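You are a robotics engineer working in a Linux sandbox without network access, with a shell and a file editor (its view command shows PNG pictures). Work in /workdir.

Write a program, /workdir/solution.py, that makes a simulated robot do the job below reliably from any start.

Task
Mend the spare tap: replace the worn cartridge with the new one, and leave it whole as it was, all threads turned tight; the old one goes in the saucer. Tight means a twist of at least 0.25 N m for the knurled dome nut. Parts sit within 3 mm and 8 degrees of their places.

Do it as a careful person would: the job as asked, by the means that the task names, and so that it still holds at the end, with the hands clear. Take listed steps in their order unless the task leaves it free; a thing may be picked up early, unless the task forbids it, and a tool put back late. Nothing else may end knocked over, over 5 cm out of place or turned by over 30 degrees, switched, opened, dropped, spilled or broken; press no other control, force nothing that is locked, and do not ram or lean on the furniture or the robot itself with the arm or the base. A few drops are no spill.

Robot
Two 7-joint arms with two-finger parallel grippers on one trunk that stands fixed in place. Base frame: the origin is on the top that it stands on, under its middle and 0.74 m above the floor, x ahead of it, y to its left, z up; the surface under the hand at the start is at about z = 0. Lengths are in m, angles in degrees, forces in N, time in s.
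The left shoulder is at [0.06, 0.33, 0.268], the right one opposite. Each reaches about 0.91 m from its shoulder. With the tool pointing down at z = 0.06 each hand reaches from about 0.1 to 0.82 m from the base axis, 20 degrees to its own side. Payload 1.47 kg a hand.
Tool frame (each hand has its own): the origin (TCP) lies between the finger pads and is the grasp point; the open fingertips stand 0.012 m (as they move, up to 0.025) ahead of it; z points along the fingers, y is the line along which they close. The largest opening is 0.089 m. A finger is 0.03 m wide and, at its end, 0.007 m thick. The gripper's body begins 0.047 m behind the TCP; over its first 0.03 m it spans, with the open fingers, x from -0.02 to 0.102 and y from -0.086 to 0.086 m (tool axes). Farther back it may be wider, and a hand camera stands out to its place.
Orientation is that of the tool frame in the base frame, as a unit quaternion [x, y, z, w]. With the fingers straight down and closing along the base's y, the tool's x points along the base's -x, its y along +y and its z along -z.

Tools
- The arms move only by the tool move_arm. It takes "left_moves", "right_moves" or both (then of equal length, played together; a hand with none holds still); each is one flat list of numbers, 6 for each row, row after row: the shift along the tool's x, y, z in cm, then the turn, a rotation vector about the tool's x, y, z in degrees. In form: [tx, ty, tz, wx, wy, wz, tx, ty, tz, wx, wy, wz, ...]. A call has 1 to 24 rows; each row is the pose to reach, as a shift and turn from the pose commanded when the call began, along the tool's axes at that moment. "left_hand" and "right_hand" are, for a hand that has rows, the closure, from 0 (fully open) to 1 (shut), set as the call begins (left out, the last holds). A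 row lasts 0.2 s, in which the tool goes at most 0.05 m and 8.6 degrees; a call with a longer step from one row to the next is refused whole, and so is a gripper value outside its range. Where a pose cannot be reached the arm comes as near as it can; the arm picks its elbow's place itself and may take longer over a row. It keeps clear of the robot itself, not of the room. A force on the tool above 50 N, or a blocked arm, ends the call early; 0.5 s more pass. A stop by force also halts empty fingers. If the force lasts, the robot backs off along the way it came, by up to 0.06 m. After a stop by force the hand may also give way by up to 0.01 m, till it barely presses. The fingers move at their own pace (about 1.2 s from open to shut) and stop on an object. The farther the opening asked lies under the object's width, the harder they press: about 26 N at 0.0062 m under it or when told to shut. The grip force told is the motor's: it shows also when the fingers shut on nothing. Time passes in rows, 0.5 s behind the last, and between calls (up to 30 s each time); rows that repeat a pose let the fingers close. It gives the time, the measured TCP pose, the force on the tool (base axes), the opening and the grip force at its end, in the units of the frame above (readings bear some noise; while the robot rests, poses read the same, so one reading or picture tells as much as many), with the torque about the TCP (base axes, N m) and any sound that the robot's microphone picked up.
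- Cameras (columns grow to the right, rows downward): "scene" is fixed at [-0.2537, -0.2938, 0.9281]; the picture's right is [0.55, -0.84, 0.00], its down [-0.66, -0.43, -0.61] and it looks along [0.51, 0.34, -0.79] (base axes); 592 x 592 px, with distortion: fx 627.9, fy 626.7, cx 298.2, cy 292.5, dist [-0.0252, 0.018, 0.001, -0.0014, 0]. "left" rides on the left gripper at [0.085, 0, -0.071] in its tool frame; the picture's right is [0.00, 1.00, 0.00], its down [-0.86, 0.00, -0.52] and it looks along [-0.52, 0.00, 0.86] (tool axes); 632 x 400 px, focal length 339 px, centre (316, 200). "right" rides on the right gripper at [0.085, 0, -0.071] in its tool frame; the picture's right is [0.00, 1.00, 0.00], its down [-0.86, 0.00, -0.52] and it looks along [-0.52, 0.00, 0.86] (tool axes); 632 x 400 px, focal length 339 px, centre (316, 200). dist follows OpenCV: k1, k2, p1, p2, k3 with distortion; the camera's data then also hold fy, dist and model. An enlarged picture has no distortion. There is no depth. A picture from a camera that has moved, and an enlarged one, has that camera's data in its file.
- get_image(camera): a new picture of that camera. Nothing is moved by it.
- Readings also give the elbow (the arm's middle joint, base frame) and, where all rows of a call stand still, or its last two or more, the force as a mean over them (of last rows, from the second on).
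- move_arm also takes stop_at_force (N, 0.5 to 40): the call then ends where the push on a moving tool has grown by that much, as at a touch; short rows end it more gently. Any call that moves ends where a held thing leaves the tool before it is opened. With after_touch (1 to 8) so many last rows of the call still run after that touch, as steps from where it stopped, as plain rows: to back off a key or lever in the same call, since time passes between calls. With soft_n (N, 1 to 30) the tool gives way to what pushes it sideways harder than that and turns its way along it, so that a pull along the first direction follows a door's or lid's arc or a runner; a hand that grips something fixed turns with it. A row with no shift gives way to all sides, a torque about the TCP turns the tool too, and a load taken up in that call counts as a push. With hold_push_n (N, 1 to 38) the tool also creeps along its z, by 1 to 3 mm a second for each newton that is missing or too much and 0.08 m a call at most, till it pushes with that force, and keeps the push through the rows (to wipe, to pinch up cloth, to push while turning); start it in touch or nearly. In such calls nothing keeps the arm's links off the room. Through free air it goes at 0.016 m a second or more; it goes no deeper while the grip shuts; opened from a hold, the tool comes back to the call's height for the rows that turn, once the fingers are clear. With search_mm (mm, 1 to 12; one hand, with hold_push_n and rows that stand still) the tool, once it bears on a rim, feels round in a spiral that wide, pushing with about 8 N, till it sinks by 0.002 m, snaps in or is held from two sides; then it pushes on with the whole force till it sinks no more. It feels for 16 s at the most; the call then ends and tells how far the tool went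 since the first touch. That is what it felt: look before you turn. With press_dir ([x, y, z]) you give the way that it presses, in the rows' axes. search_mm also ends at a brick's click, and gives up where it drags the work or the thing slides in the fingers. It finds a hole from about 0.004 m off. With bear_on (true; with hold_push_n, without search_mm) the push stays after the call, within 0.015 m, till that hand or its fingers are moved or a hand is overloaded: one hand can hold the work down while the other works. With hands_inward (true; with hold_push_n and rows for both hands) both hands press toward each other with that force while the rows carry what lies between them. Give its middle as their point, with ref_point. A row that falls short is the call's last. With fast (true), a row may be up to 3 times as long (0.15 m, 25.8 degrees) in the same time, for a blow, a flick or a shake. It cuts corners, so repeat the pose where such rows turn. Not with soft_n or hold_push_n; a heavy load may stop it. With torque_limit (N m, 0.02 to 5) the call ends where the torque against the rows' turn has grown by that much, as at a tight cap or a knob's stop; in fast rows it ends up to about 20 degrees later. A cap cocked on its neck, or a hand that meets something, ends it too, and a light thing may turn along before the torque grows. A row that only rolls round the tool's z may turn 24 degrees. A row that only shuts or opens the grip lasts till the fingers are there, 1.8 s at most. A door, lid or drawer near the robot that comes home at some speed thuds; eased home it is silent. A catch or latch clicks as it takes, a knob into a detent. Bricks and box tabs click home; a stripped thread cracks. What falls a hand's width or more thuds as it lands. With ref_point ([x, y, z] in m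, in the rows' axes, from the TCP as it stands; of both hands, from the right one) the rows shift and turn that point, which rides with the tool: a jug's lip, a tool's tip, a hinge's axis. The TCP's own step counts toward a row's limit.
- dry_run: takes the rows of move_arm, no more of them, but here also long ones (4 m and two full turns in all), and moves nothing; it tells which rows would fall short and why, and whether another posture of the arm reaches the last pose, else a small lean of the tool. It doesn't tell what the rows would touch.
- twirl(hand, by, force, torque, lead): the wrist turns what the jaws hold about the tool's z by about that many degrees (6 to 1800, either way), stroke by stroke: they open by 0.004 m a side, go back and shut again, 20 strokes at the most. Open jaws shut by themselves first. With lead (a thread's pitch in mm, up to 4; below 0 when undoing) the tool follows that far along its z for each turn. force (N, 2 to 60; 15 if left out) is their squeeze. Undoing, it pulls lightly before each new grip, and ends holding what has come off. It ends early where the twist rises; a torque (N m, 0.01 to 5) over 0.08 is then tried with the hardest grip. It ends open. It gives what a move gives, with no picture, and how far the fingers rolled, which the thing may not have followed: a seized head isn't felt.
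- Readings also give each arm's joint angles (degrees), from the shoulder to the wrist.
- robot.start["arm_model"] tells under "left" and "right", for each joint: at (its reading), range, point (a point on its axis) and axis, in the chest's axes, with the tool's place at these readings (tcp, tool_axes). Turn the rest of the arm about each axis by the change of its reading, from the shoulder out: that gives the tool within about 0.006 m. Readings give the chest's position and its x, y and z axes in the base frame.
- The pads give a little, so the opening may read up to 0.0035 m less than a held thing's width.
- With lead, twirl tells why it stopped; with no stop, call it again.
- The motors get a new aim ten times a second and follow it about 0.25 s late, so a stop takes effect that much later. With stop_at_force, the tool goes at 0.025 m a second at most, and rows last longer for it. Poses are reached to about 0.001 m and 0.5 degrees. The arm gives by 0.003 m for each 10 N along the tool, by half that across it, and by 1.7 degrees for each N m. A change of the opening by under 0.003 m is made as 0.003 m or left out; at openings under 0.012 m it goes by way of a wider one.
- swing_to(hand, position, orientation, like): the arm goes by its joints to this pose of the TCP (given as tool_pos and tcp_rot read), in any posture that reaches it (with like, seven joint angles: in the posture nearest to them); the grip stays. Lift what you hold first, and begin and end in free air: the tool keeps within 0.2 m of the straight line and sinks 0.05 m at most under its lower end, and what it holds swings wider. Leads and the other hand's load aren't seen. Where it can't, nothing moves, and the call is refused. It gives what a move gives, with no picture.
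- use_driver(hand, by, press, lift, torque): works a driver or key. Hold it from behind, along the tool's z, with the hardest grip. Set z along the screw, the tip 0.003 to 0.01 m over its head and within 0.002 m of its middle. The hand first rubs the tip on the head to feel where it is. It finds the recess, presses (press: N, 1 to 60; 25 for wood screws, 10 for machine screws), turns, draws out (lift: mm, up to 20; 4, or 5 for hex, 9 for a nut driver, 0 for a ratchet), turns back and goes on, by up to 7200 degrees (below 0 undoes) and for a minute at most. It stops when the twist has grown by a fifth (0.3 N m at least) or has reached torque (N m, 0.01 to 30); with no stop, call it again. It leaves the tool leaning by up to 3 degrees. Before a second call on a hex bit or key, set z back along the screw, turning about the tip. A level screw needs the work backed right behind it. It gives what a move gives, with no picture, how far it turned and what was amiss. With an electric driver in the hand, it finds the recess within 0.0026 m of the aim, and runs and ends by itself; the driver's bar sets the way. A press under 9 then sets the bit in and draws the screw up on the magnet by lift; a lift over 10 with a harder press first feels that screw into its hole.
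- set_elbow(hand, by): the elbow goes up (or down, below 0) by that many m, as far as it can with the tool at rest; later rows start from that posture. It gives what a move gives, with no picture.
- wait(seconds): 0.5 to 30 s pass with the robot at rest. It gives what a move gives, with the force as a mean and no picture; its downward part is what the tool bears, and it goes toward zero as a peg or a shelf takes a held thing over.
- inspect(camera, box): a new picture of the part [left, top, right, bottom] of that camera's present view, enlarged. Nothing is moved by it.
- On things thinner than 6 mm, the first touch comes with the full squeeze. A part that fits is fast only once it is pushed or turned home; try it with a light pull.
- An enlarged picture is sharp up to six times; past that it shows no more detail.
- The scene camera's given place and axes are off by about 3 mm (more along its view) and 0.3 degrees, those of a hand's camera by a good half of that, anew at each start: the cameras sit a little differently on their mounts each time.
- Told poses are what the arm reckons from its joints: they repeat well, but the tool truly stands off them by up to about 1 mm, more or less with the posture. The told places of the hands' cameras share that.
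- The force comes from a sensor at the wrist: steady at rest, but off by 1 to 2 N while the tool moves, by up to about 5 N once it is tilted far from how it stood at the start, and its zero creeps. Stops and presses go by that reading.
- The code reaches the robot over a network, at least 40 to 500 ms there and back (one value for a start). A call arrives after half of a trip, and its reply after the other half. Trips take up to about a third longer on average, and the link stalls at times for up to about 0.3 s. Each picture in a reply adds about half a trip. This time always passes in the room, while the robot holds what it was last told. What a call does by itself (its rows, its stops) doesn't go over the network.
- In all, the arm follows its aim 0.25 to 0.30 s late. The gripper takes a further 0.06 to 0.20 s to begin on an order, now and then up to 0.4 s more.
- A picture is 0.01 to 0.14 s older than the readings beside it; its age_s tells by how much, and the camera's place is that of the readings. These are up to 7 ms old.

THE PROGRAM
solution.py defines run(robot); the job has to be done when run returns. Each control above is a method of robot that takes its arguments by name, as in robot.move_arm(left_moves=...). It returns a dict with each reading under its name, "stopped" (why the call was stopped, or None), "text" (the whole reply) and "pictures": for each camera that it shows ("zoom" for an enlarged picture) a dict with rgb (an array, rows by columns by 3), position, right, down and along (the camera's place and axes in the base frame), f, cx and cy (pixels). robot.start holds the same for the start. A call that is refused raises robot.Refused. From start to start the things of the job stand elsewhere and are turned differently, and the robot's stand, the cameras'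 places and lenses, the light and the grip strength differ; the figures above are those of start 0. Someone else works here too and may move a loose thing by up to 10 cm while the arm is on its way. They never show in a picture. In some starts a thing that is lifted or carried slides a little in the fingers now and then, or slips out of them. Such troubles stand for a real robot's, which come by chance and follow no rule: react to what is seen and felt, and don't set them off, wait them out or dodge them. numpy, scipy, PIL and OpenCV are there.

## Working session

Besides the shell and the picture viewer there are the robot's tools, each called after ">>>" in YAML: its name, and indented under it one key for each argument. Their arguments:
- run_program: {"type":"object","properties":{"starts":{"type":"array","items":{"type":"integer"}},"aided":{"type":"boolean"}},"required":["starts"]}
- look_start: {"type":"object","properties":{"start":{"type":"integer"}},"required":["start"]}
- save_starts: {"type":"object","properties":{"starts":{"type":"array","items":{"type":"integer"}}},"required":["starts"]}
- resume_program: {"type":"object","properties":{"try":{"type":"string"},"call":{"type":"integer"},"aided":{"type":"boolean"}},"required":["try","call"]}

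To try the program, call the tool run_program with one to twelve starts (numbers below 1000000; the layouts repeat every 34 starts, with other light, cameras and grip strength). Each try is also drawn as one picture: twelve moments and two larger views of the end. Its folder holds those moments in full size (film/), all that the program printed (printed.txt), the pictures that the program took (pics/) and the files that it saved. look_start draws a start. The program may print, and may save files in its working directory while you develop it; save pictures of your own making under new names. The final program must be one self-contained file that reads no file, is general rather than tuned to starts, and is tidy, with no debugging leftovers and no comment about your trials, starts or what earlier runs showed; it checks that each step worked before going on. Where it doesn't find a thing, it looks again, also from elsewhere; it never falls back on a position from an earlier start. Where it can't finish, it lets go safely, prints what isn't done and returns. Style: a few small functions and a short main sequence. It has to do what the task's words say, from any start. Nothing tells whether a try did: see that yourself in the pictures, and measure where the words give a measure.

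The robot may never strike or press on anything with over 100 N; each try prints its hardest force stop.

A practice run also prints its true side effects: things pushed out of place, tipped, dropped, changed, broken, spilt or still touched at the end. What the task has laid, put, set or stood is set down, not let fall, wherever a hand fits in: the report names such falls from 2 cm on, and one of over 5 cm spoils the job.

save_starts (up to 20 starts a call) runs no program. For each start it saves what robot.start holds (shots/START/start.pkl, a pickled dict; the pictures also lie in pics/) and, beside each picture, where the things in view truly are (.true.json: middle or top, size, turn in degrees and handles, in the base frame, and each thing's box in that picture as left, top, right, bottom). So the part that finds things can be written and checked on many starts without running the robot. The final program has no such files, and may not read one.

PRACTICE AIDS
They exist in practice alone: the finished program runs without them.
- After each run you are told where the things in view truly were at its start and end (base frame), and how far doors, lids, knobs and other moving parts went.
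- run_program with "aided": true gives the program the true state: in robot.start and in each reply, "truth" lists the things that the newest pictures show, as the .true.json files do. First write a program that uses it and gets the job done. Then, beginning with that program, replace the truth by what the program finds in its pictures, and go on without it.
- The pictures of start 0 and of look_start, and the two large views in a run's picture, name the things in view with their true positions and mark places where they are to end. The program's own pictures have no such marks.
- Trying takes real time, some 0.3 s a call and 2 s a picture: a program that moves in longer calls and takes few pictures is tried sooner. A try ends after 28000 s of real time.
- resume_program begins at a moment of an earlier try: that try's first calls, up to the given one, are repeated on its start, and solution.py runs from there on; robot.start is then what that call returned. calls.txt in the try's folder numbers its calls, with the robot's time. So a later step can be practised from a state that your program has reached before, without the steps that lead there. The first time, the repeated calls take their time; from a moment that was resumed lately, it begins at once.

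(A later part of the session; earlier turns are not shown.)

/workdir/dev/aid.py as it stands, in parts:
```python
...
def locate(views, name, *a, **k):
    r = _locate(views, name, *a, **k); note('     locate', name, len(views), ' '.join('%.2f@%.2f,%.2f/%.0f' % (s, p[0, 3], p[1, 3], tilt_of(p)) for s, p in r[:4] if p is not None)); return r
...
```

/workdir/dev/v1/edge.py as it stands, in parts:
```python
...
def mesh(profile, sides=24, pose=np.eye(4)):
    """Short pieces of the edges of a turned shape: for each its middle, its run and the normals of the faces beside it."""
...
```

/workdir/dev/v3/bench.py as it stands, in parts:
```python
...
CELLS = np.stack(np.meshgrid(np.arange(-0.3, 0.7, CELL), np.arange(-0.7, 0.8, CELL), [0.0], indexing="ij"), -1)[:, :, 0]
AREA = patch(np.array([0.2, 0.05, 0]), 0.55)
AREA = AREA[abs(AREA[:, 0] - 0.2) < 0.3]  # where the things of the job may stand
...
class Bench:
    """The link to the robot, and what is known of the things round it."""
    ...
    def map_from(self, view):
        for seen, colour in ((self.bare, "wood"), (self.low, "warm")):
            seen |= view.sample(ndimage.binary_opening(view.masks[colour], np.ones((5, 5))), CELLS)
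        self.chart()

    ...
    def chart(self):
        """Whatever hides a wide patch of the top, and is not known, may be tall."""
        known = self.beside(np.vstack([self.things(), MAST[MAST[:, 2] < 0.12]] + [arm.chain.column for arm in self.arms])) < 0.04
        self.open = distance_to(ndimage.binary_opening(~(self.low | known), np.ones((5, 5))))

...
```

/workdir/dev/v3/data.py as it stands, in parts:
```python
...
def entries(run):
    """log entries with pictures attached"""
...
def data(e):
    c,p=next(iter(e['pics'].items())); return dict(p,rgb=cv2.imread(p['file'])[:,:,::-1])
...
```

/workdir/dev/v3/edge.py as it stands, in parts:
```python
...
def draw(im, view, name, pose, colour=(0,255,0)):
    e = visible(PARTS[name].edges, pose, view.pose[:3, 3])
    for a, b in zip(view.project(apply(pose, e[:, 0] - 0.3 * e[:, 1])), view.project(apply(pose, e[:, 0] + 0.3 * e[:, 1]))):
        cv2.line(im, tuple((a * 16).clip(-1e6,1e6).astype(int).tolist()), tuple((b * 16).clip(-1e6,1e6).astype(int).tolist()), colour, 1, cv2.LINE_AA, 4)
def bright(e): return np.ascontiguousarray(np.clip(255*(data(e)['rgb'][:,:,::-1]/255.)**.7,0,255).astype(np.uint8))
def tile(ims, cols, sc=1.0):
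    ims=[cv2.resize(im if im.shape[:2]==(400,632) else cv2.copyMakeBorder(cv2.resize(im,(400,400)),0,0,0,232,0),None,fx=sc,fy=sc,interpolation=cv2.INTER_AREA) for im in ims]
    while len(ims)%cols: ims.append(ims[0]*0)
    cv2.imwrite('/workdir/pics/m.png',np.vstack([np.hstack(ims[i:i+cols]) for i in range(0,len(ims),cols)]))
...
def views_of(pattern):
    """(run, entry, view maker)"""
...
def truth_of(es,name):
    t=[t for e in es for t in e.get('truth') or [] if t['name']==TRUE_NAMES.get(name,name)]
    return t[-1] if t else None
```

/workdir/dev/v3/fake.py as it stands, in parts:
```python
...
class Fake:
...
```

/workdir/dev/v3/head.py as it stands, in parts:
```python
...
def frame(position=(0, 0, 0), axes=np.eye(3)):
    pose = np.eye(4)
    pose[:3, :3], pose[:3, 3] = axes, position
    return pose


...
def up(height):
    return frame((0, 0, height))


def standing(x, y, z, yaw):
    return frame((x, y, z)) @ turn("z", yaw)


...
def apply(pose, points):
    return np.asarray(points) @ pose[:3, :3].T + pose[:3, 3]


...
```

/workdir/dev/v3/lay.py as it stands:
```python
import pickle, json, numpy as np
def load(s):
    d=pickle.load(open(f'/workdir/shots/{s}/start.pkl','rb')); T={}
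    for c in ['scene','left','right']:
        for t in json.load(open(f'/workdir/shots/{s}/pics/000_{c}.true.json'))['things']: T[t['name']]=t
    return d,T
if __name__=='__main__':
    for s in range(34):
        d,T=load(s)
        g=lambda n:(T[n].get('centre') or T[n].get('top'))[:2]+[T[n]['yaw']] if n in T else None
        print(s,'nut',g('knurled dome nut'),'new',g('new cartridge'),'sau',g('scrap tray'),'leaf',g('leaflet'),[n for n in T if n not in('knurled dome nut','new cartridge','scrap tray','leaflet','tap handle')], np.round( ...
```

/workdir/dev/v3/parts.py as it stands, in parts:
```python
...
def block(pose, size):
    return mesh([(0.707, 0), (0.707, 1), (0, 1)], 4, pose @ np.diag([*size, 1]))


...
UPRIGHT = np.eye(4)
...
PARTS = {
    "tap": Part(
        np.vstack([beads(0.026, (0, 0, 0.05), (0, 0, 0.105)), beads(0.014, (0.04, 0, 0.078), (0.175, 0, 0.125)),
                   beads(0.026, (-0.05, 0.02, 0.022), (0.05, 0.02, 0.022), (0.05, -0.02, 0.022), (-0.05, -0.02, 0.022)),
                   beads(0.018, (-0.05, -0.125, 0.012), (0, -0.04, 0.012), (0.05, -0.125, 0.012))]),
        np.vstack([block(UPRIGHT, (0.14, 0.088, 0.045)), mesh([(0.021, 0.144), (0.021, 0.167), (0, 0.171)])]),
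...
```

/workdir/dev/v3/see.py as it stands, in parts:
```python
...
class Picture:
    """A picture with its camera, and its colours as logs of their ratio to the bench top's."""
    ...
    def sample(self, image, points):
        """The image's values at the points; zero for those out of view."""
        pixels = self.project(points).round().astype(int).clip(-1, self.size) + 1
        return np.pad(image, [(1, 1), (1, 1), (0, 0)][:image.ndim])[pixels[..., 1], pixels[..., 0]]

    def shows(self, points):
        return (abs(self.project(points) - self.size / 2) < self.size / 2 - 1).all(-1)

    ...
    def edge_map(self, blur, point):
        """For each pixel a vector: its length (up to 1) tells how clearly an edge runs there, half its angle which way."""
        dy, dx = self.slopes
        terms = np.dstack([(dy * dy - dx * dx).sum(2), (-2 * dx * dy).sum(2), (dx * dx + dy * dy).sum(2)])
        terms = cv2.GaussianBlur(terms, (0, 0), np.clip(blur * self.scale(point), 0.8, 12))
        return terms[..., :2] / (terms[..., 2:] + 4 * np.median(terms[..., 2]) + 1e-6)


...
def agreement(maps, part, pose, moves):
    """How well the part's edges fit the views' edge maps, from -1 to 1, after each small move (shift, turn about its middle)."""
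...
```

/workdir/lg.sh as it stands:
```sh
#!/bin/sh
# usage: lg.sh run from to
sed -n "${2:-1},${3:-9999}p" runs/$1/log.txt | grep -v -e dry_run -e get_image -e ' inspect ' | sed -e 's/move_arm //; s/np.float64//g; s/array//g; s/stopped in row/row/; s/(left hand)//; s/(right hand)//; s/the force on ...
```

```bash
cd /workdir; n=$(grep -n "measured worn" runs/024_start303/log.txt | head -1 | cut -d: -f1); ./lg.sh 024_start303 $((n-48)) $((n+22)) 170 | sed 's/stops so far.*//' | grep -v "^##" | cut -c1-150; sed -n 1,32p runs/024_start303/log.txt | grep -e locate -e inspect -e get_image | cut -c1-150; ls runs/024_start303/pics | head -24 | tr '\n' ' '; cat dev/fake.py
```

```text
523 869.3 swing_to l p [0.1185 0.4437 0.1907] yaw 40.9 F [ 0.2 -0.1 -1.1] Tz -0.02 o 0.0099 g 27.8 q [-54 -50 0 161 -4 93 -12] 
524 870.5 swing_to l p [0.1493 0.409 0.1539] yaw 32.0 F [ 0.1 -0.6 -0.7] Tz -0.04 o 0.0099 g 27.5 q [-42 -49 2 167 0 87 -9] 
525 871.9 swing_to l p [0.2056 0.3827 0.1628] yaw 15.4 F [ 0.4 -0.7 -1. ] Tz -0.05 o 0.0099 g 27.8 q [-21 -40 0 160 1 84 -5] 
526 873.3 swing_to l p [0.2526 0.3311 0.1663] yaw -0.4 F [ 0.6 -0.6 -1.3] Tz -0.05 o 0.0099 g 28.3 q [ 0 -30 -2 154 1 81 -2] 
527 874.6 swing_to l p [0.2802 0.256 0.1624] yaw -15.4 F [ 0.6 -0.2 -0.9] Tz 0.0 o 0.0099 g 28.3 q [ 22 -21 -5 147 1 78 2] 
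528 876.2 swing_to l p [0.2777 0.1665 0.1505] yaw -29.9 F [ 0.4 -0.2 -1.2] Tz 0.01 o 0.0099 g 28.8 q [ 43 -11 -8 141 1 75 5] 
530 877.4 l p [0.2777 0.1669 0.1505] yaw -29.9 F [ 0.8 -0.3 -1.3] Tz 0.01 o 0.0099 g 27.9 q [ 43 -12 -8 141 1 75 5] 
531 880.8 l {'saf': 6} p [0.2775 0.1673 0.0831] yaw -29.9 F [ 0.3 -0.7 -0.6] Tz -0.02 o 0.0099 g 27.8 q [ 42 -3 -7 146 2 62 4] 
532 882.4 l {'saf': 3} p [0.2777 0.1671 0.0799] yaw -29.9 F [ 0.4 -0.1 -0.1] Tz 0.01 o 0.0099 g 27.7 q [ 42 -3 -7 146 2 62 4] STOP row 4 : 
533 883.7 l {'h 0.68} p [0.2777 0.1671 0.0799] yaw -29.9 F [ 0.4 -0.3 -0.5] Tz 0.0 o 0.0281 g 0.1 q [ 42 -3 -7 146 2 62 4] 
534 885.5 l p [0.3082 0.149 0.157 ] yaw -29.9 F [ 0.2 -0.4 -1. ] Tz -0.02 o 0.0281 g 0.2 q [ 42 -5 -7 134 2 76 4] 
535 887.5 l {'h 0.0} p [0.3084 0.1488 0.1572] yaw -29.9 F [ 0.5 -0.5 -0.5] Tz -0.01 o 0.0889 g 0.1 q [ 42 -5 -7 134 2 77 4] 
 route left 1 legs; room [[0.062, 0.051], [0.082, 0.094]] 0.0 s
536 889.8 swing_to l p [0.3324 0.4193 0.2389] yaw 14.2 F [ 0.3 -0.9 -0.6] Tz -0.04 o 0.0889 g 0.0 q [-16 -26 -3 138 1 80 -5] 
537 891.8 swing_to l p [0.1308 0.5673 0.2999] yaw 60.0 F [ 0.6 -0.3 0.1] Tz -0.01 o 0.0889 g 0.1 q [-73 -46 0 143 0 84 -13] 
 route left 1 legs; room [[0.051, 0.026], [0.089, 0.051]] 0.1 s
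541 895.0 swing_to l p [0.0425 0.4759 0.2758] yaw 145.1 F [ 0.2 -0.1 -0.1] Tz 0.01 o 0.0889 g 0.1 q [-102 -86 13 161 2 93 45] 
 route left 3 legs; room [[0.026, 0.033], [0.051, 0.024]] 0.1 s
545 897.5 swing_to l p [0.0776 0.514 0.2903] yaw 113.1 F [ 0.1 -0.2 -0.8] Tz 0.01 o 0.0889 g 0.1 q [-97 -73 17 155 4 87 24] 
546 900.3 swing_to l p [0.1958 0.4575 0.3408] yaw -9.4 F [ 0.8 -0.6 -0.1] Tz -0.01 o 0.0889 g 0.1 q [-72 -64 16 141 11 98 -72] 
547 901.5 swing_to l p [0.182 0.4048 0.2999] yaw -25.2 F [ 0.6 -0.6 -0.3] Tz -0.01 o 0.0889 g 0.2 q [-58 -73 12 151 11 102 -78] 
 locate saucer 3 1.15@0.06,0.46/1 1.04@0.06,0.46/9 0.30@0.11,0.45/48 0.25@0.09,0.49/62
 examined saucer [0.07 0.46 0. ] 1.15 [0.06 0.46 0. ] tilt 0 yaw -0 err [-0.5 -0.1 8. ] true tilt None yaw 0 1 s
551 906.8 l {'h 0.68} p [0.1823 0.4051 0.3004] yaw -25.1 F [ 0.4 -0.3 -0.4] Tz -0.01 o 0.0283 g 0.1 q [-58 -73 12 151 11 102 -78] 
 route left 2 legs; room [[0.034, 0.062], [0.024, 0.073]] 0.1 s
552 908.2 swing_to l p [0.2613 0.3746 0.2759] yaw -38.1 F [ 0.3 -0.2 -0.5] Tz -0.01 o 0.0283 g 0.0 q [-49 -59 22 148 18 92 -76] 
553 910.7 swing_to l p [0.3072 0.148 0.1498] yaw -30.2 F [ 0.2 0.1 -0.3] Tz 0.0 o 0.0283 g 0.1 q [ 27 -5 8 134 3 75 3] 
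 locate worn cartridge 1 0.97@0.27,0.17/0
 locate worn cartridge 1 1.10@0.27,0.17/0
 measured worn cartridge [0.266 0.173 0. ] tilt 0 yaw 60 err [-4.5 0.4 -0.5] true tilt 0 yaw 60
557 912.9 l {'saf': None} p [0.291 0.1592 0.1193] yaw -30.2 F [ 0.8 0. -0.6] Tz 0.03 o 0.0283 g 0.1 q [ 27 -5 8 140 3 70 3] 
558 915.6 l {'saf': 8} p [0.2724 0.1696 0.0734] yaw -30.2 F [ 0.4 -0.6 -0.4] Tz -0.01 o 0.0283 g 0.0 q [ 27 -3 8 147 3 60 3] 
559 917.0 l {'h 1.0} p [0.2725 0.1696 0.0735] yaw -30.2 F [ 0.7 0. -0.5] Tz 0.03 o 0.0 g 20.6 q [ 27 -3 8 147 3 60 3] 
560 918.6 l {'h 0.66} p [0.2725 0.1696 0.0735] yaw -30.2 F [ 0.5 0.1 -0.6] Tz 0.03 o 0.0299 g 0.1 q [ 27 -3 8 147 3 60 3] 
561 921.8 l {'saf': 15} p [0.2945 0.157 0.1281] yaw -30.2 F [ 0.5 -0.2 -1.2] Tz 0.0 o 0.0299 g 0.0 q [ 26 -5 8 139 3 71 3] 
 route left 2 legs; room [[0.062, 0.062], [0.086, 0.096]] 0.1 s
562 924.6 swing_to l p [0.4189 0.3569 0.3002] yaw 5.7 F [ 0.4 -0.3 -0.4] Tz -0.01 o 0.0299 g 0.0 q [-48 -14 40 114 6 92 -6] 
563 927.5 swing_to l p [0.2796 0.7104 0.4783] yaw 59.7 F [ 0.2 0. -0.9] Tz -0.01 o 0.0299 g 0.0 q [-133 0 74 75 -1 105 0] 
564 928.5 r {'h 0.0} p [ 0.2799 -0.7103 0.4779] yaw -60.0 F [ 0.1 0.1 -0.3] Tz -0.03 o 0.0889 g 0.0 q [-136 0 76 75 0 105 0] 
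 route right 3 legs; room [[0.062, 0.058], [0.056, 0.093]] 8.0 s
565 938.2 swing_to r p [ 0.2704 -0.6462 0.4663] yaw -35.6 F [-0.1 -0.1 -0.4] Tz -0.02 o 0.0889 g 0.1 q [-114 -20 42 90 14 104 -34] 
566 941.0 swing_to r p [ 0.4689 -0.3093 0.5646] yaw 31.9 F [-0.1 0.1 -0.2] Tz -0.03 o 0.0889 g 0.0 q [-28 -1 26 61 8 113 -31] 
567 943.6 swing_to r p [0.2311 0.092 0.58 ] yaw 95.4 F [-0.1 -0.2 -0.2] Tz -0.03 o 0.0889 g 0.1 q [ 66 17 2 32 0 123 -27] 
568 945.8 swing_to r p [0.2598 0.2481 0.2149] yaw 95.3 F [ 0. -0.2 0. ] Tz -0.03 o 0.0889 g 0.0 q [ 72 28 -2 81 1 71 -25] 
7 get_image left survey: 
8 get_image right survey: 
9 get_image scene survey: 
     locate tap 3 0.35@0.12,0.14/0 0.30@0.12,0.17/0 0.30@0.09,0.17/0 0.20@0.09,0.13/0
10 inspect left survey: 
11 inspect right survey: 
     locate new cartridge 3 0.52@0.18,0.29/0 0.08@0.18,0.25/0 0.01@0.02,-0.02/0 0.00@0.03,0.18/0
     locate saucer 3 0.38@0.07,0.46/0 0.38@0.07,0.46/0 0.29@0.08,0.45/0 0.04@-0.03,0.16/0
18 get_image left survey: 
19 get_image right survey: 
20 get_image scene survey: 
     locate saucer 3 0.54@0.07,0.46/0 0.54@0.07,0.46/0 0.01@0.39,0.26/0 0.01@0.42,0.25/0
000_left.json 000_left.png 000_right.json 000_right.png 000_scene.json 000_scene.png 009_left.json 009_left.png 010_right.json 010_right.png 011_scene.json 011_scene.png 012_zoom.json 012_zoom.png 013_zoom.json 013_zoom.png 022_left.json 022_left.png 023_right.json 023_right.png 024_scene.json 024_scene.png 033_right.json 033_right.png import sys, time, numpy as np
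sys.path.insert(0,'/workdir/dev'); sys.path.insert(0,'/workdir')
from lay import load
import solution as S
from scipy.spatial.transform import Rotation as Rot
class Fake:
    class Refused(Exception): pass
    def __init__(s,n):
        s.start,T=load(n); s.start['truth']=list(T.values()); s.st=dict(s.start); s.t=0; s.swings=0
        s.ch={h:S.Chain(s.start['arm_model'][h],np.array(s.start['chest position'])) for h in ('left','right')}
    def put(s,h,q):
        P=s.ch[h].poses(q[None])[0]
        s.st[h+'_joint angles']=np.degrees(q); s.st[h+'_tool_pos']=P[:3,3]; s.st[h+'_tcp_rot']=Rot.from_matrix(P[:3,:3]).as_quat()
    def rep(s,**k): return {**s.st,'text':'ok','stopped':None,'pictures':{},'time_s':s.t,**k}
    def swing_to(s,hand,position,orientation,like):
        s.t+=1+abs(np.array(like)-s.st[hand+'_joint angles']).max()/45; s.swings+=1
        s.put(hand,np.radians(like)); return s.rep()
    def dry_run(s,**k): return s.rep()
    def move_arm(s,**k):
        for h in ('left','right'):
            if h+'_moves' in k:
                q=np.radians([s.st[h+'_joint angles']]); P=s.ch[h].poses(q)[0]
                for r in np.reshape(k[h+'_moves'],(-1,6)):
                    if not r[:5].any(): 
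                        q0=np.radians([s.st[h+'_joint angles']]); q=q0+np.radians(r[5])*np.eye(7)[6]*np.sign(s.ch[h].axis[6]@s.ch[h].tool[:3,2])
                    else: q,ok=s.ch[h].solve(P@S.frame(r[:3]/100,Rot.from_rotvec(r[3:],degrees=True).as_matrix()),q,8)
                    s.t+=0.2
                s.put(h,q[0]); s.t+=0.6
            if h+'_hand' in k: s.st[h+'_opening']=0.089*(1-k[h+'_hand'])
        return s.rep()
    def get_image(s,camera): return s.rep(pictures={camera:s.start['pictures'][camera]})
    def inspect(s,camera,box): return s.rep(pictures={'zoom':s.start['pictures'][camera]})
if __name__=='__main__':
    import os; os.makedirs('/tmp/fake',exist_ok=True); os.chdir('/tmp/fake')
    for n in map(int,sys.argv[1:]):
        f=Fake(n); print('--',n,end=' '); S.run(f); print('   swings',f.swings,[t for t in S.TEXT if t.startswith(('left','right'))])
```

```bash
cd /workdir; cat mont.py | head -20; python3 - <<'E'
import cv2,numpy as np
d='runs/024_start303/pics/'
ims=[cv2.imread(d+n) for n in ('009_left.png','010_right.png','011_scene.png','012_zoom.png','013_zoom.png')]
ims=[cv2.resize(i,(int(i.shape[1]*400/i.shape[0]),400)) for i in ims]
a=np.hstack(ims[:2]); b=np.hstack(ims[2:]); w=max(a.shape[1],b.shape[1])
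cv2.imwrite('/tmp/m.png',np.vstack([np.pad(x,((0,0),(0,w-x.shape[1]),(0,0))) for x in (a,b)]))
E
cat dev/t_survey.py dev/lay.py dev/base.py dev/data.py; ls shots | tr '\n' ' '
```

```text
import sys, cv2, numpy as np
def mont(files, out, cols=2, rot=False, scale=1.0):
    ims=[cv2.imread(f) if isinstance(f,str) else f for f in files]
    if rot: ims=[i[::-1,::-1] for i in ims]
    if scale!=1: ims=[cv2.resize(i,None,fx=scale,fy=scale,interpolation=cv2.INTER_AREA) for i in ims]
    h=max(i.shape[0] for i in ims); w=max(i.shape[1] for i in ims)
    rows=(len(ims)+cols-1)//cols
    M=np.zeros((rows*h,cols*w,3),np.uint8)
    for k,i in enumerate(ims):
        M[(k//cols)*h:(k//cols)*h+i.shape[0],(k%cols)*w:(k%cols)*w+i.shape[1]]=i
    cv2.imwrite(out,M)
if __name__=='__main__':
    a=sys.argv[1:]
    mont(a[3:],a[0],int(a[1]),False,float(a[2]))
from edge import *
for r,es,make in views_of(sys.argv[1]):
    es=[e for e in es if e['tag'].startswith('survey') and e['control']=='get_image'][:3]
    vs=[make(e) for e in es]; out=[]
    for name in ('tap','saucer','new cartridge'):
        t0=time.time(); pts=CELLS[:1,0]; pts=patch((0.2,0.1),0.5); pts=pts[abs(pts[:,0]-0.2)<0.27]
        n='handle' if name=='tap' else name; t=truth_of(es,n); P=place_of(n,t) if t else np.eye(4); o=[]; false=[0]
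        for v in vs:
            f=locate([v],name,pts,PARTS[name].rests if name=='tap' else [UPRIGHT])
            false+=[s for s,p in f if p is not None and norm((p-P)[:2,3])>0.015]
            o.append('%.2f'%max([s for s,p in f if p is not None and norm((p-P)[:2,3])<0.015]+[0]))
        out.append('%s %s f%.2f %.0fs'%(name[:3],' '.join(o),max(false),time.time()-t0))
    print(r[-3:],' | '.join(out),flush=True)
import pickle, json, numpy as np
def load(s):
    d=pickle.load(open(f'/workdir/shots/{s}/start.pkl','rb')); T={}
    for c in ['scene','left','right']:
        for t in json.load(open(f'/workdir/shots/{s}/pics/000_{c}.true.json'))['things']: T[t['name']]=t
    return d,T
if __name__=='__main__':
    for s in range(34):
        d,T=load(s)
        g=lambda n:(T[n].get('centre') or T[n].get('top'))[:2]+[T[n]['yaw']] if n in T else None
        print(s,'nut',g('knurled dome nut'),'new',g('new cartridge'),'sau',g('scrap tray'),'leaf',g('leaflet'),[n for n in T if n not in('knurled dome nut','new cartridge','scrap tray','leaflet','tap handle')], np.round(d['left_tool_pos'],2), np.round(d['right_tool_pos'],2))
import numpy as np, cv2, pickle, time
from scipy.spatial.transform import Rotation as Rot
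np.set_printoptions(precision=4, suppress=True, linewidth=160)
def down(yaw):
    c,s=np.cos(np.radians(yaw)),np.sin(np.radians(yaw))
    return np.array([[c,s,0],[s,-c,0],[0,0,-1.]])
class B:
    def __init__(s,robot):
        s.r=robot; s.last=dict(robot.start); s.n=0
    def call(s,name,quiet=False,**kw):
        r=getattr(s.r,name)(**kw); s.last.update(r); s.n+=1
        return r
    def pose(s,h):
        return np.array(s.last[h+'_tool_pos']), Rot.from_quat(s.last[h+'_tcp_rot']).as_matrix()
    def rows(s,h,p,R,step=0.045,astep=8):
        p0,R0=s.pose(h)
        d=R0.T@(np.array(p)-p0); w=Rot.from_matrix(R0.T@R).as_rotvec(degrees=True)
        n=max(1,int(np.ceil(max(np.linalg.norm(d)/step,np.linalg.norm(w)/astep))))
        return [np.r_[d*100,w]*k/n for k in range(1,n+1)]
    def go(s,h,p,R=None,step=0.045,hold=0,grip=None,**kw):
        if R is None: R=s.pose(h)[1]
        for _ in range(5):
            rows=s.rows(h,p,R,step); more=len(rows)>24
            rows=(rows+[rows[-1]]*hold)[:24]
            if grip is not None: kw[h+'_hand']=grip
            r=s.call('move_arm',**{h+'_moves':[float(x) for x in np.ravel(rows)]},**kw)
            if not more or r['stopped']: break
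        s.say(h,r,'go')
        return r
    def grip(s,h,c,n=1):
        r=s.call('move_arm',**{h+'_moves':[0.]*6*n,h+'_hand':c}); s.say(h,r,'grip'); return r
    def say(s,h,r,tag=''):
        L=s.last; R=s.pose(h)[1]
        extra=[l for l in r['text'].split('\n') if l and not l.startswith(('left_','right_','chest','time','left joints','right joints','stopped in'))]
        print(s.n,tag,'p',L[h+'_tool_pos'],'y%.1f'%np.degrees(np.arctan2(R[1,0],R[0,0])),'F',L[h+'_wrist_force'],'Tz',L[h+'_torque'][2],'o',L[h+'_opening'],('STOP '+str(r['stopped'])[28:60]) if r['stopped'] else '',*extra)
    def pic(s,cam,name,box=None):
        r=s.call('inspect',camera=cam,box=box) if box else s.call('get_image',camera=cam)
        p=list(r['pictures'].values())[0]
        cv2.imwrite(name+'.png',p['rgb'][:,:,::-1]); pickle.dump((p,{k:v for k,v in s.last.items() if k!='pictures'}),open(name+'.pkl','wb'))
        return p
    def truth(s,name):
        for t in s.last.get('truth',[]):
            if t['name']==name: return t
import sys, pickle, glob, os, json, numpy as np, cv2
sys.path.insert(0,'/workdir')
import solution as S
np.set_printoptions(precision=3, suppress=True, linewidth=200)
def entries(run):
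    """log entries with pictures attached"""
    L=pickle.load(open(run+'/log.pkl','rb')); files=sorted(f for f in glob.glob(run+'/pics/*.png') if not os.path.basename(f).startswith('000'))
    k=0
    for e in L['log']:
        for c,p in e.get('pics',{}).items():
            if k<len(files): p['file']=files[k]
            k+=1
    return L['log']
def data(e):
    c,p=next(iter(e['pics'].items())); return dict(p,rgb=cv2.imread(p['file'])[:,:,::-1])
def shots(pattern,tag=None):
    for run in sorted(glob.glob('/workdir/runs/'+pattern)):
        if os.path.exists(run+'/log.pkl'):
            for e in entries(run):
                if e.get('pics') and (tag is None or e['tag']==tag): yield os.path.basename(run),e
0 1 10 11 12 13 14 15 16 17 18 19 2 20 21 22 23 24 25 26 27 28 29 3 30 31 32 33 4 5 6 7 8 9 
```

View /tmp/m.png

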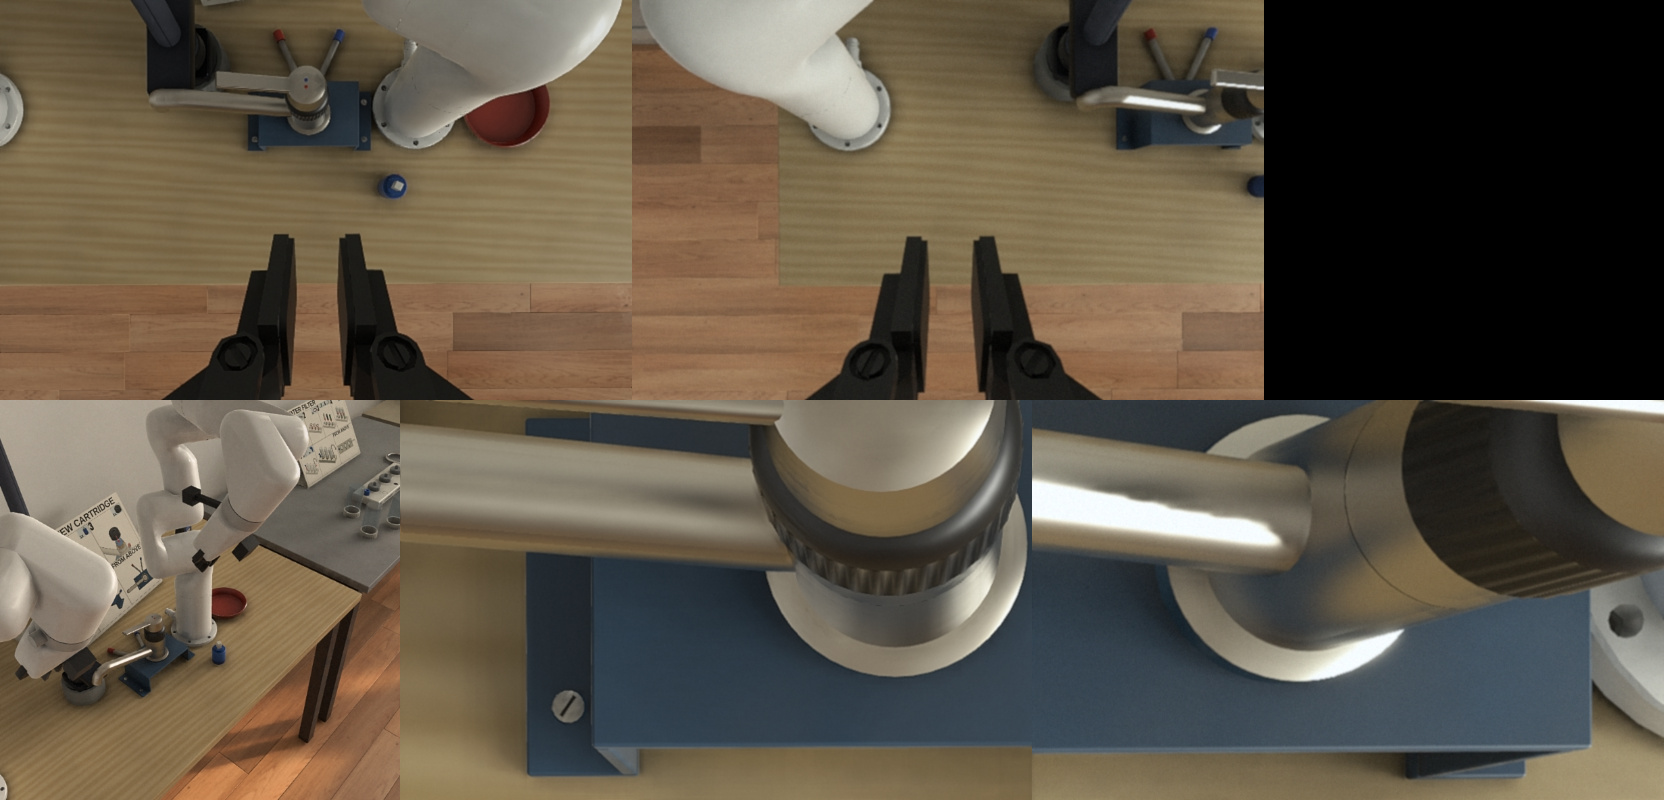

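```bash
cd /workdir/dev; cat edge.py; cat > t_tap.py <<'E'
from edge import *
for r,es,make in views_of(sys.argv[1]):
    ss=[e for e in es if e['tag'].startswith('survey') and e['control']=='get_image'][:3]
    vs=[make(e) for e in ss]; t=truth_of(es,'nut'); P=standing(*t['centre'][:2],0,t['yaw'])
    pts=apply(P,[(x,y,0.045) for x in np.arange(-.06,.061,.01) for y in (-.038,.038)])
    o=[]
    for v in vs:
        ok=v.shows(pts)
        o.append('%d:t%.1f b%.1f'%(ok.sum(),v.sample(v.masks['teal'],pts[ok]).mean() if ok.any() else 0,v.sample(v.masks['blue'],pts[ok]).mean() if ok.any() else 0))
    f=locate(vs,'tap',AREA,PARTS['tap'].rests)
    print(r[-3:],' '.join(o),'|',' '.join('%.2f/%.0f'%(s,1000*norm((p-P)[:2,3])) for s,p in f[:4] if p is not None),flush=True)
E
timeout 500 python3 t_tap.py '024*' 2>&1 | tail -20
```

```text
import sys, time, collections; sys.path.insert(0,'/workdir/dev')
from data import *
from solution import *
def draw(im, view, name, pose, colour=(0,255,0)):
    e = visible(PARTS[name].edges, pose, view.pose[:3, 3])
    for a, b in zip(view.project(apply(pose, e[:, 0] - 0.3 * e[:, 1])), view.project(apply(pose, e[:, 0] + 0.3 * e[:, 1]))):
        cv2.line(im, tuple((a * 16).clip(-1e6,1e6).astype(int).tolist()), tuple((b * 16).clip(-1e6,1e6).astype(int).tolist()), colour, 1, cv2.LINE_AA, 4)
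def bright(e): return np.ascontiguousarray(np.clip(255*(data(e)['rgb'][:,:,::-1]/255.)**.7,0,255).astype(np.uint8))
def tile(ims, cols, sc=1.0):
    ims=[cv2.resize(im if im.shape[:2]==(400,632) else cv2.copyMakeBorder(cv2.resize(im,(400,400)),0,0,0,232,0),None,fx=sc,fy=sc,interpolation=cv2.INTER_AREA) for im in ims]
    while len(ims)%cols: ims.append(ims[0]*0)
    cv2.imwrite('/workdir/pics/m.png',np.vstack([np.hstack(ims[i:i+cols]) for i in range(0,len(ims),cols)]))
def tilt_of(p): return np.degrees(np.arccos(np.clip(p[2,2],-1,1)))
CENTRE={'nut':(0,0,.0145),'handle':(.035,0,.021),'worn cartridge':(0,0,.0325),'new cartridge':(0,0,.0325)}
AHEAD=CELLS[(abs(CELLS[...,0]-.17)<.12)&(abs(CELLS[...,1])<.3)]
def views_of(pattern):
    """(run, entry, view maker)"""
    for run in sorted(glob.glob('/workdir/runs/'+pattern)):
        if not os.path.exists(run+'/log.pkl'): continue
        es=[e for e in entries(run) if e.get('pics') and 'mounts' in e]; woods={}
        def make(e, woods=woods, es=es):
            cam=e['kw']['camera']
            if cam not in woods:
                woods[cam]=Picture(data([x for x in es if x['kw']['camera']==cam and x['control']=='get_image'][0]),np.eye(4),AHEAD).wood
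            return Picture(data(e),e['mounts'][cam],wood=woods[cam])
        yield os.path.basename(run), es, make
def truth_of(es,name):
    t=[t for e in es for t in e.get('truth') or [] if t['name']==TRUE_NAMES.get(name,name)]
    return t[-1] if t else None
274 26:t0.5 b0.0 26:t0.5 b0.0 26:t0.7 b0.0 | 0.51/2 0.28/91 0.17/55 0.13/43
276 26:t0.3 b0.0 26:t0.4 b0.0 26:t0.5 b0.0 | 0.50/4 0.25/57 0.14/64 0.06/250
277 26:t0.4 b0.0 26:t0.5 b0.0 26:t0.6 b0.0 | 0.59/1 0.38/24 0.03/302 0.02/201
278 26:t0.3 b0.0 26:t0.5 b0.0 26:t0.2 b0.0 | 0.33/3 0.22/113 0.03/290 0.01/195
279 26:t1.0 b0.0 26:t0.7 b0.0 26:t0.7 b0.0 | 0.49/3 0.21/19 0.11/206 0.05/95
280 26:t0.6 b0.0 26:t0.5 b0.0 26:t0.6 b0.0 | 0.52/3 0.12/39 0.07/237 0.07/233
281 26:t0.3 b0.0 26:t0.4 b0.0 26:t0.3 b0.0 | 0.39/4 0.39/4 0.26/44 0.21/54
282 13:t0.0 b0.0 0:t0.0 b0.0 26:t0.0 b0.0 | 0.51/579 0.34/598 0.32/648 0.07/609
283 26:t0.3 b0.0 26:t0.4 b0.0 26:t0.5 b0.0 | 0.44/6 0.22/52 0.16/20 0.10/51
287 26:t0.5 b0.0 26:t0.3 b0.0 26:t0.5 b0.0 | 0.49/2 0.49/2 0.18/43 0.06/43
290 26:t0.5 b0.0 26:t0.3 b0.0 26:t0.4 b0.0 | 0.41/1 0.22/41 0.21/22 0.18/38
303 26:t0.0 b0.0 26:t0.0 b0.0 26:t0.0 b0.0 | 0.35/247 0.30/281 0.30/277 0.21/242
```

```bash
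cd /workdir/dev; sed -i "s/t=truth_of(es,'nut')/t=[t for e in es for t in e.get('truth') or [] if t['name']=='knurled dome nut'][0]/" t_tap.py; cat >> t_tap.py <<'E'
    if r.endswith('303'):
        ims=[]
        for v,e in zip(vs,ss):
            im=bright(e); im[v.masks['teal']]=(255,255,0); draw(im,v,'tap',P); ims.append(im)
            print(agreement([(v,v.edge_map(0.0013,P[:3,3]))],PARTS['tap'],P,np.zeros((1,6))),agreement([(v,v.edge_map(0.0004,P[:3,3]))],PARTS['tap'],P,np.zeros((1,6))), locate([v],'tap',AREA,PARTS['tap'].rests)[0][0])
        tile(ims,2)
E
timeout 500 python3 t_tap.py '024*start[23][089][0-3]' 2>&1 | tail -20
```

```text
280 26:t0.8 b0.0 26:t0.9 b0.0 26:t0.5 b0.0 | 0.52/3 0.12/39 0.07/237 0.07/233
281 26:t0.8 b0.0 26:t0.8 b0.0 26:t0.1 b0.0 | 0.39/4 0.30/7 0.26/44 0.21/54
282 26:t0.8 b0.0 26:t0.9 b0.0 26:t0.7 b0.0 | 0.51/4 0.34/24 0.32/86 0.07/223
283 26:t0.8 b0.0 26:t0.9 b0.0 26:t0.8 b0.0 | 0.44/6 0.22/52 0.16/20 0.10/51
290 26:t0.7 b0.0 26:t0.8 b0.0 26:t0.5 b0.0 | 0.41/1 0.22/41 0.21/22 0.18/38
303 26:t0.7 b0.0 26:t0.8 b0.0 26:t0.5 b0.0 | 0.35/47 0.30/8 0.30/38 0.20/39
[0.527] [0.528] 0.475976237236871
[0.253] [0.253] 0.2828975874047489
[0.221] [0.221] 0.4518732661192564
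```

View /workdir/pics/m.png

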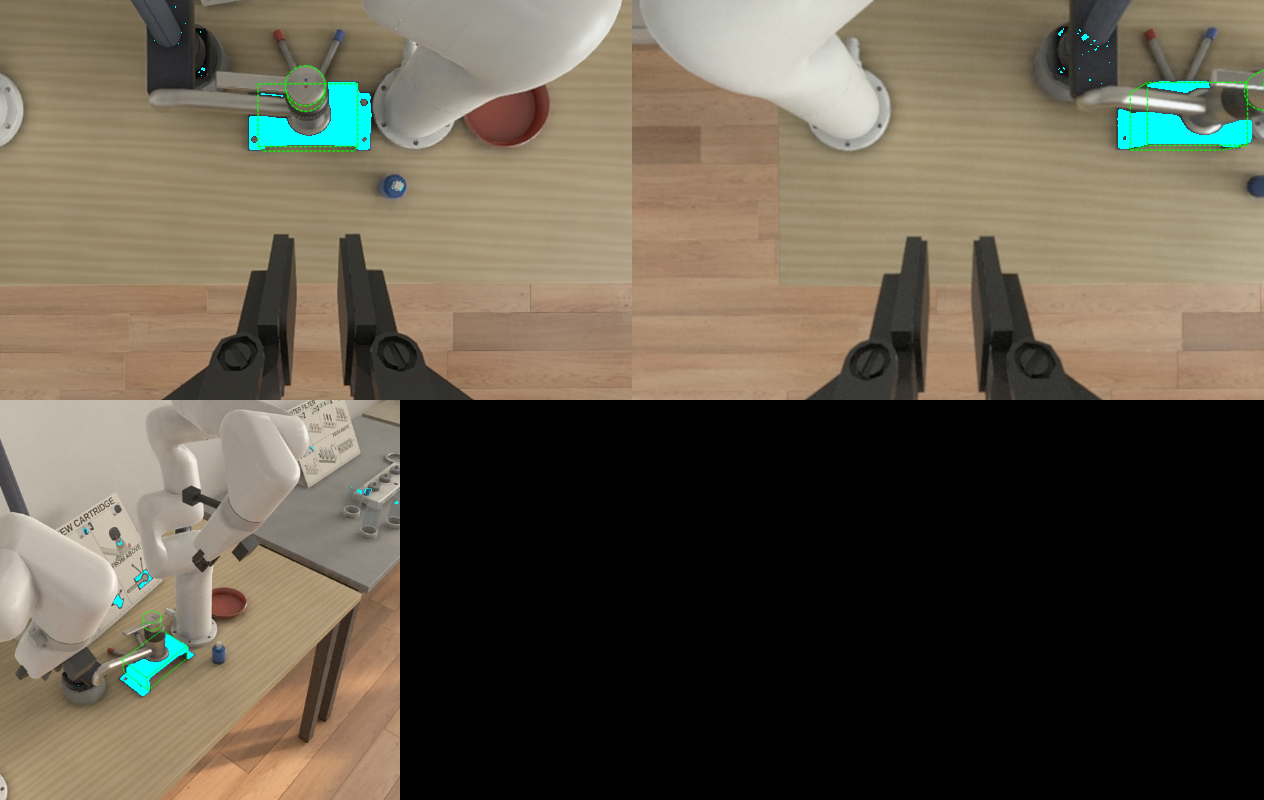

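```bash
cd /workdir/dev; cat > t_tap2.py <<'E'
from edge import *
R=[]
for r,es,make in views_of('02[04]*'):
    ss=[e for e in es if e['tag'].startswith('survey') and e['control']=='get_image'][:3]
    t=[t for e in es for t in e.get('truth') or [] if t['name']=='knurled dome nut'][0]
    vs=[make(e) for e in ss]; P=standing(*t['centre'][:2],0,t['yaw']); R.append((r,vs,P,[(v,v.edge_map(0.0004,P[:3,3])) for v in vs[:2]]))
def sc(edges):
    p=replace(PARTS['tap'],edges=edges); g=np.array([(x,y,0,0,0,0) for x in (-.002,0,.002) for y in (-.002,0,.002)])
    return round(float(np.mean([agreement(m,p,P,g).max() for _,_,P,m in R])),2)
print('flange',[(r,sc(mesh([(r,0.046),(r,0.048),(0,0.048)]))) for r in (.026,.028,.03,.032,.034,.036)])
print('plate',[(l,w,sc(block(up(.043),(l,w,.002)))) for l in (.134,.14,.146) for w in (.084,.088,.092)])
print('feet',[(l,sc(np.vstack([block(frame((s*(l-.01),0,0)),(.02,.088,.003)) for s in (1,-1)]))) for l in (.086,.089,.092,.095)])
print('hub',sc(mesh([(0.021, 0.144), (0.021, 0.167), (0, 0.171)])), 'old',sc(PARTS['tap'].edges))
PARTS['tap'].edges=np.vstack([block(up(0.043),(0.14,0.088,0.002)),block(UPRIGHT,(0.184,0.088,0.003)),mesh([(0.03,0.046),(0.03,0.048),(0,0.048)]),mesh([(0.021, 0.144), (0.021, 0.167), (0, 0.171)])])
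print('new',sc(PARTS['tap'].edges))
for r,vs,P,_ in R:
    f=locate(vs,'tap',AREA,PARTS['tap'].rests); print(r[-3:],' '.join('%.2f/%.0f'%(s,1000*norm((p-P)[:2,3])) for s,p in f[:3] if p is not None),flush=True)
E
timeout 550 python3 t_tap2.py
```

```text
flange [(0.026, 0.44), (0.028, 0.46), (0.03, 0.46), (0.032, 0.41), (0.034, 0.32), (0.036, 0.23)]
plate [(0.134, 0.084, 0.43), (0.134, 0.088, 0.49), (0.134, 0.092, 0.44), (0.14, 0.084, 0.44), (0.14, 0.088, 0.51), (0.14, 0.092, 0.47), (0.146, 0.084, 0.41), (0.146, 0.088, 0.48), (0.146, 0.092, 0.44)]
feet [(0.086, 0.13), (0.089, 0.24), (0.092, 0.31), (0.095, 0.3)]
hub 0.56 old 0.52
new 0.49
137 0.34/4 0.07/55 0.04/245
172 0.32/3 0.20/95 0.18/11
177 0.45/3 0.14/45 0.11/223
179 0.50/2 0.50/2 0.19/41
274 0.54/1 0.32/14 0.08/214
276 0.49/4 0.17/47 0.14/63
277 0.54/2 0.25/42 0.05/147
278 0.28/3 0.28/3 0.04/289
279 0.40/2 0.14/14 0.10/244
280 0.49/3 0.17/49 0.10/235
281 0.36/3 0.18/58 0.06/238
282 0.48/4 0.33/42 0.11/209
283 0.42/4 0.18/53 0.13/50
287 0.51/2 0.27/55 0.27/32
290 0.45/1 0.45/0 0.35/44
303 0.40/2 0.40/2 0.31/41
```

```bash
cd /workdir; python3 - <<'E'
import glob,cv2,numpy as np
ims=[]
for r in ('276','278','282','274'):
    f=sorted(glob.glob(f'runs/024_start{r}/map_*.png'))[1]; ims.append(cv2.imread(f)[::-1,::-1])
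cv2.imwrite('/tmp/m.png',np.vstack([np.hstack(ims[:2]),np.hstack(ims[2:])]))
E
for r in 276 278 282 274; do grep -m2 spots runs/024_start$r/log.txt | cut -c1-290; done
```

```text
   spots [([0.26, -0.07], 0.177), ([0.31, -0.09], 0.174), ([0.28, 0.24], 0.164), ([0.28, 0.49], 0.16), ([0.22, -0.07], 0.159), ([0.35, -0.11], 0.158), ([0.18, -0.07], 0.158), ([0.28, 0.28], 0.156), ([0.25, 0.52], 0.155), ([0.31, 0.52], 0.152), ([0.26, 0.36], 0.152), ([0.27, 0.45], 0.151)]
   spots [([0.29, 0.24], 0.163), ([0.28, 0.49], 0.16), ([0.28, 0.28], 0.156), ([0.25, 0.52], 0.155), ([0.17, -0.08], 0.153), ([0.31, 0.52], 0.153), ([0.26, 0.36], 0.152), ([0.27, 0.45], 0.151), ([0.22, 0.55], 0.15), ([0.26, 0.4], 0.149), ([0.27, 0.32], 0.149), ([0.28, 0.55], 0.148)]
   spots [([0.26, -0.07], 0.177), ([0.33, 0.39], 0.175), ([0.37, 0.39], 0.171), ([0.31, 0.43], 0.169), ([0.35, 0.43], 0.166), ([0.29, 0.38], 0.163), ([0.29, 0.47], 0.163), ([0.33, 0.47], 0.161), ([0.39, 0.45], 0.159), ([0.26, 0.51], 0.157), ([0.3, 0.51], 0.155), ([0.37, 0.49], 0.154)]
   spots [([0.33, 0.39], 0.175), ([0.37, 0.39], 0.171), ([0.31, 0.43], 0.169), ([0.35, 0.43], 0.166), ([0.29, 0.38], 0.163), ([0.29, 0.47], 0.163), ([0.33, 0.47], 0.161), ([0.39, 0.45], 0.159), ([0.26, 0.51], 0.157), ([0.3, 0.51], 0.155), ([0.37, 0.49], 0.154), ([0.27, 0.43], 0.154)]
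   spots [([0.28, 0.49], 0.16), ([0.25, 0.52], 0.155), ([0.31, 0.52], 0.152), ([0.22, 0.55], 0.15), ([0.28, 0.55], 0.148), ([0.35, 0.53], 0.148), ([0.24, 0.48], 0.146), ([0.32, 0.56], 0.144), ([0.18, 0.55], 0.141), ([0.21, 0.51], 0.141), ([0.38, 0.56], 0.14), ([0.22, 0.44], 0.134)]
   spots [([0.29, -0.05], 0.13), ([0.21, 0.43], 0.127), ([0.41, 0.57], 0.125), ([0.34, -0.18], 0.124), ([0.32, -0.14], 0.124), ([0.29, 0.45], 0.12), ([0.17, 0.46], 0.119), ([0.39, 0.52], 0.119), ([0.25, 0.44], 0.118), ([0.19, 0.39], 0.116), ([0.3, -0.1], 0.116), ([0.01, 0.17], 0.115)]
   spots [([0.26, 0.03], 0.176), ([0.26, 0.52], 0.175), ([0.22, 0.55], 0.17), ([0.29, 0.55], 0.167), ([0.22, 0.51], 0.164), ([0.33, 0.56], 0.163), ([0.18, 0.55], 0.161), ([0.36, 0.59], 0.155), ([0.18, 0.51], 0.152), ([0.15, 0.02], 0.15), ([0.14, 0.55], 0.15), ([0.22, 0.03], 0.15)]
   spots [([0.26, 0.52], 0.175), ([0.22, 0.55], 0.17), ([0.29, 0.55], 0.167), ([0.22, 0.51], 0.164), ([0.33, 0.56], 0.163), ([0.18, 0.55], 0.161), ([0.36, 0.59], 0.155), ([0.18, 0.51], 0.152), ([0.15, 0.02], 0.15), ([0.14, 0.55], 0.15), ([0.23, 0.47], 0.149), ([0.39, 0.62], 0.147)]
```

View /tmp/m.png

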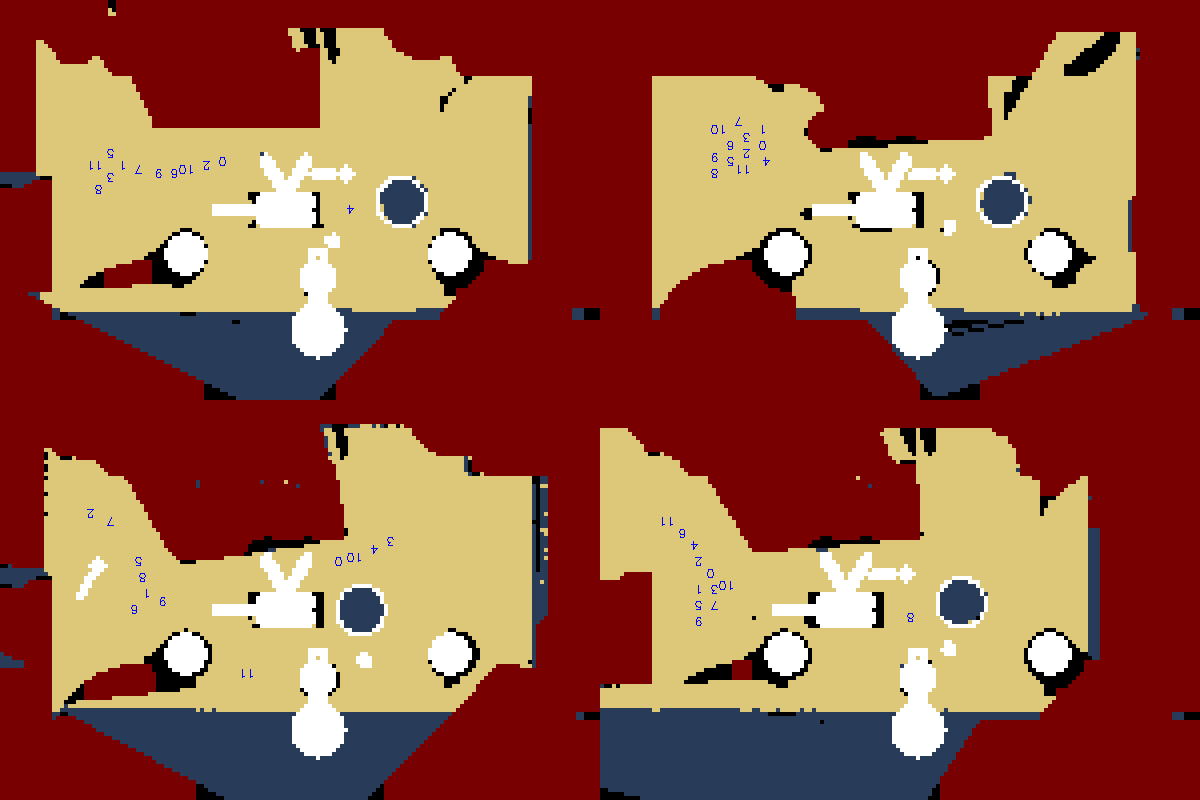

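```bash
cd /workdir/dev; cat > rest.py <<'E'
from edge import *
from fake import Fake
import types
def restore(run, call):
    run=glob.glob('/workdir/runs/'+run)[0]; L=pickle.load(open(run+'/log.pkl','rb')); es=entries(run)
    e=[x for x in es[:call] if 'places' in x][-1]
    f=Fake(0); f.start={**L['start'],**{k:v for k,v in e.items() if k not in('places','pics','holds','mounts','kw')}}; f.st=dict(f.start)
    b=Bench(f); b.places={k:v.copy() for k,v in e['places'].items()}
    for a in b.arms:
        a.holds,a.grip=e['holds'][a.side]; a.width=a['opening']
    woods={}
    for x in es[:call]:
        if x.get('tag','').startswith('survey') and x['control']=='get_image':
            cam=x['kw']['camera']; ahead=(abs(CELLS[...,0]-.17)<.12)&(abs(CELLS[...,1])<.3)
            v=Picture(data(x),np.eye(4),CELLS[b.bare|ahead],woods.get(cam)); woods[cam]=v.wood; b.map_from(v)
    keep=b.places; b.places=[x for x in es[:call] if x.get('tag','').startswith('calibrate')][0]['places']; b.chart(); b.places=keep
    side=[x for x in es[:call] if x.get('tag','').startswith('calibrate') and 'hand' in x['kw']][-1]
    b.main=[a for a in b.arms if a.side==side['kw']['hand']][0]; b.main.at_tap=np.radians(side['kw']['like'])
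    return b
E
grep -n "route FAILED" ../runs/024_start282/log.txt | sed -n '1p;14,16p;60p' | cut -c1-190; grep -B3 -m1 "route FAILED" ../runs/024_start282/log.txt | cut -c1-30;  grep -B4 -m1 "route FAILED" ../runs/024_start278/log.txt | cut -c1-30; grep -c "route FAILED" ../runs/02[0-4]*/log.txt | grep -v ":0"; grep -h "  route .*legs" ../runs/024*/log.txt | awk '{print $(NF-1)}' | sort -n | awk '{a[NR]=$1} END{print NR, a[int(NR*.5)], a[int(NR*.9)], a[int(NR*.99)], a[NR]}'
```

```text
59:  route FAILED left [ 59. -40.   6. 154.   4.  65. -27.] [-39. -17.   1. 158.   1.  39. -38.] [[0.054, 0.06], [0.01, 0.065]] 6.5 s
438:  route FAILED left [ -28.   -1.  -11.  144.  -25.   31. -103.] [  73.   26.   -9.  107.  -14.   42. -105.] [[0.062, 0.058], [0.04, 0.061]] 8.0 s
439:  route FAILED left [ -28.   -1.  -11.  144.  -25.   31. -103.] [ 66.  31.  -0.  97. -18.  55. -73.] [[0.062, 0.057], [0.04, 0.061]] 7.5 s
440:  route FAILED left [ -28.   -1.  -11.  144.  -25.   31. -103.] [ 66.  36.  -1.  88. -13.  66. -48.] [[0.062, 0.055], [0.04, 0.061]] 7.4 s
498:  route FAILED left [ -28.   -1.  -11.  144.  -25.   31. -103.] [ 67.  25.  -1. 108. -27.  42. -94.] [[0.062, 0.059], [0.04, 0.063]] 5.5 s
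## put_aside:
   spots [([0.28, 0.49], 0.16)
## carry_over:
  route FAILED left [ 59. -40.
266 445.4 move_arm l {'stop_at
## put_aside:
   spots [([0.04, 0.12], 0.114
## carry_over:
  route FAILED left [ -4.  -7.
../runs/021_start172/log.txt:2
../runs/021_start243/log.txt:1
../runs/022_start238/log.txt:2
../runs/024_start274/log.txt:26
../runs/024_start278/log.txt:8
../runs/024_start282/log.txt:2747
../runs/024_start290/log.txt:3
929 0.1 0.2 4.7 11.2
```

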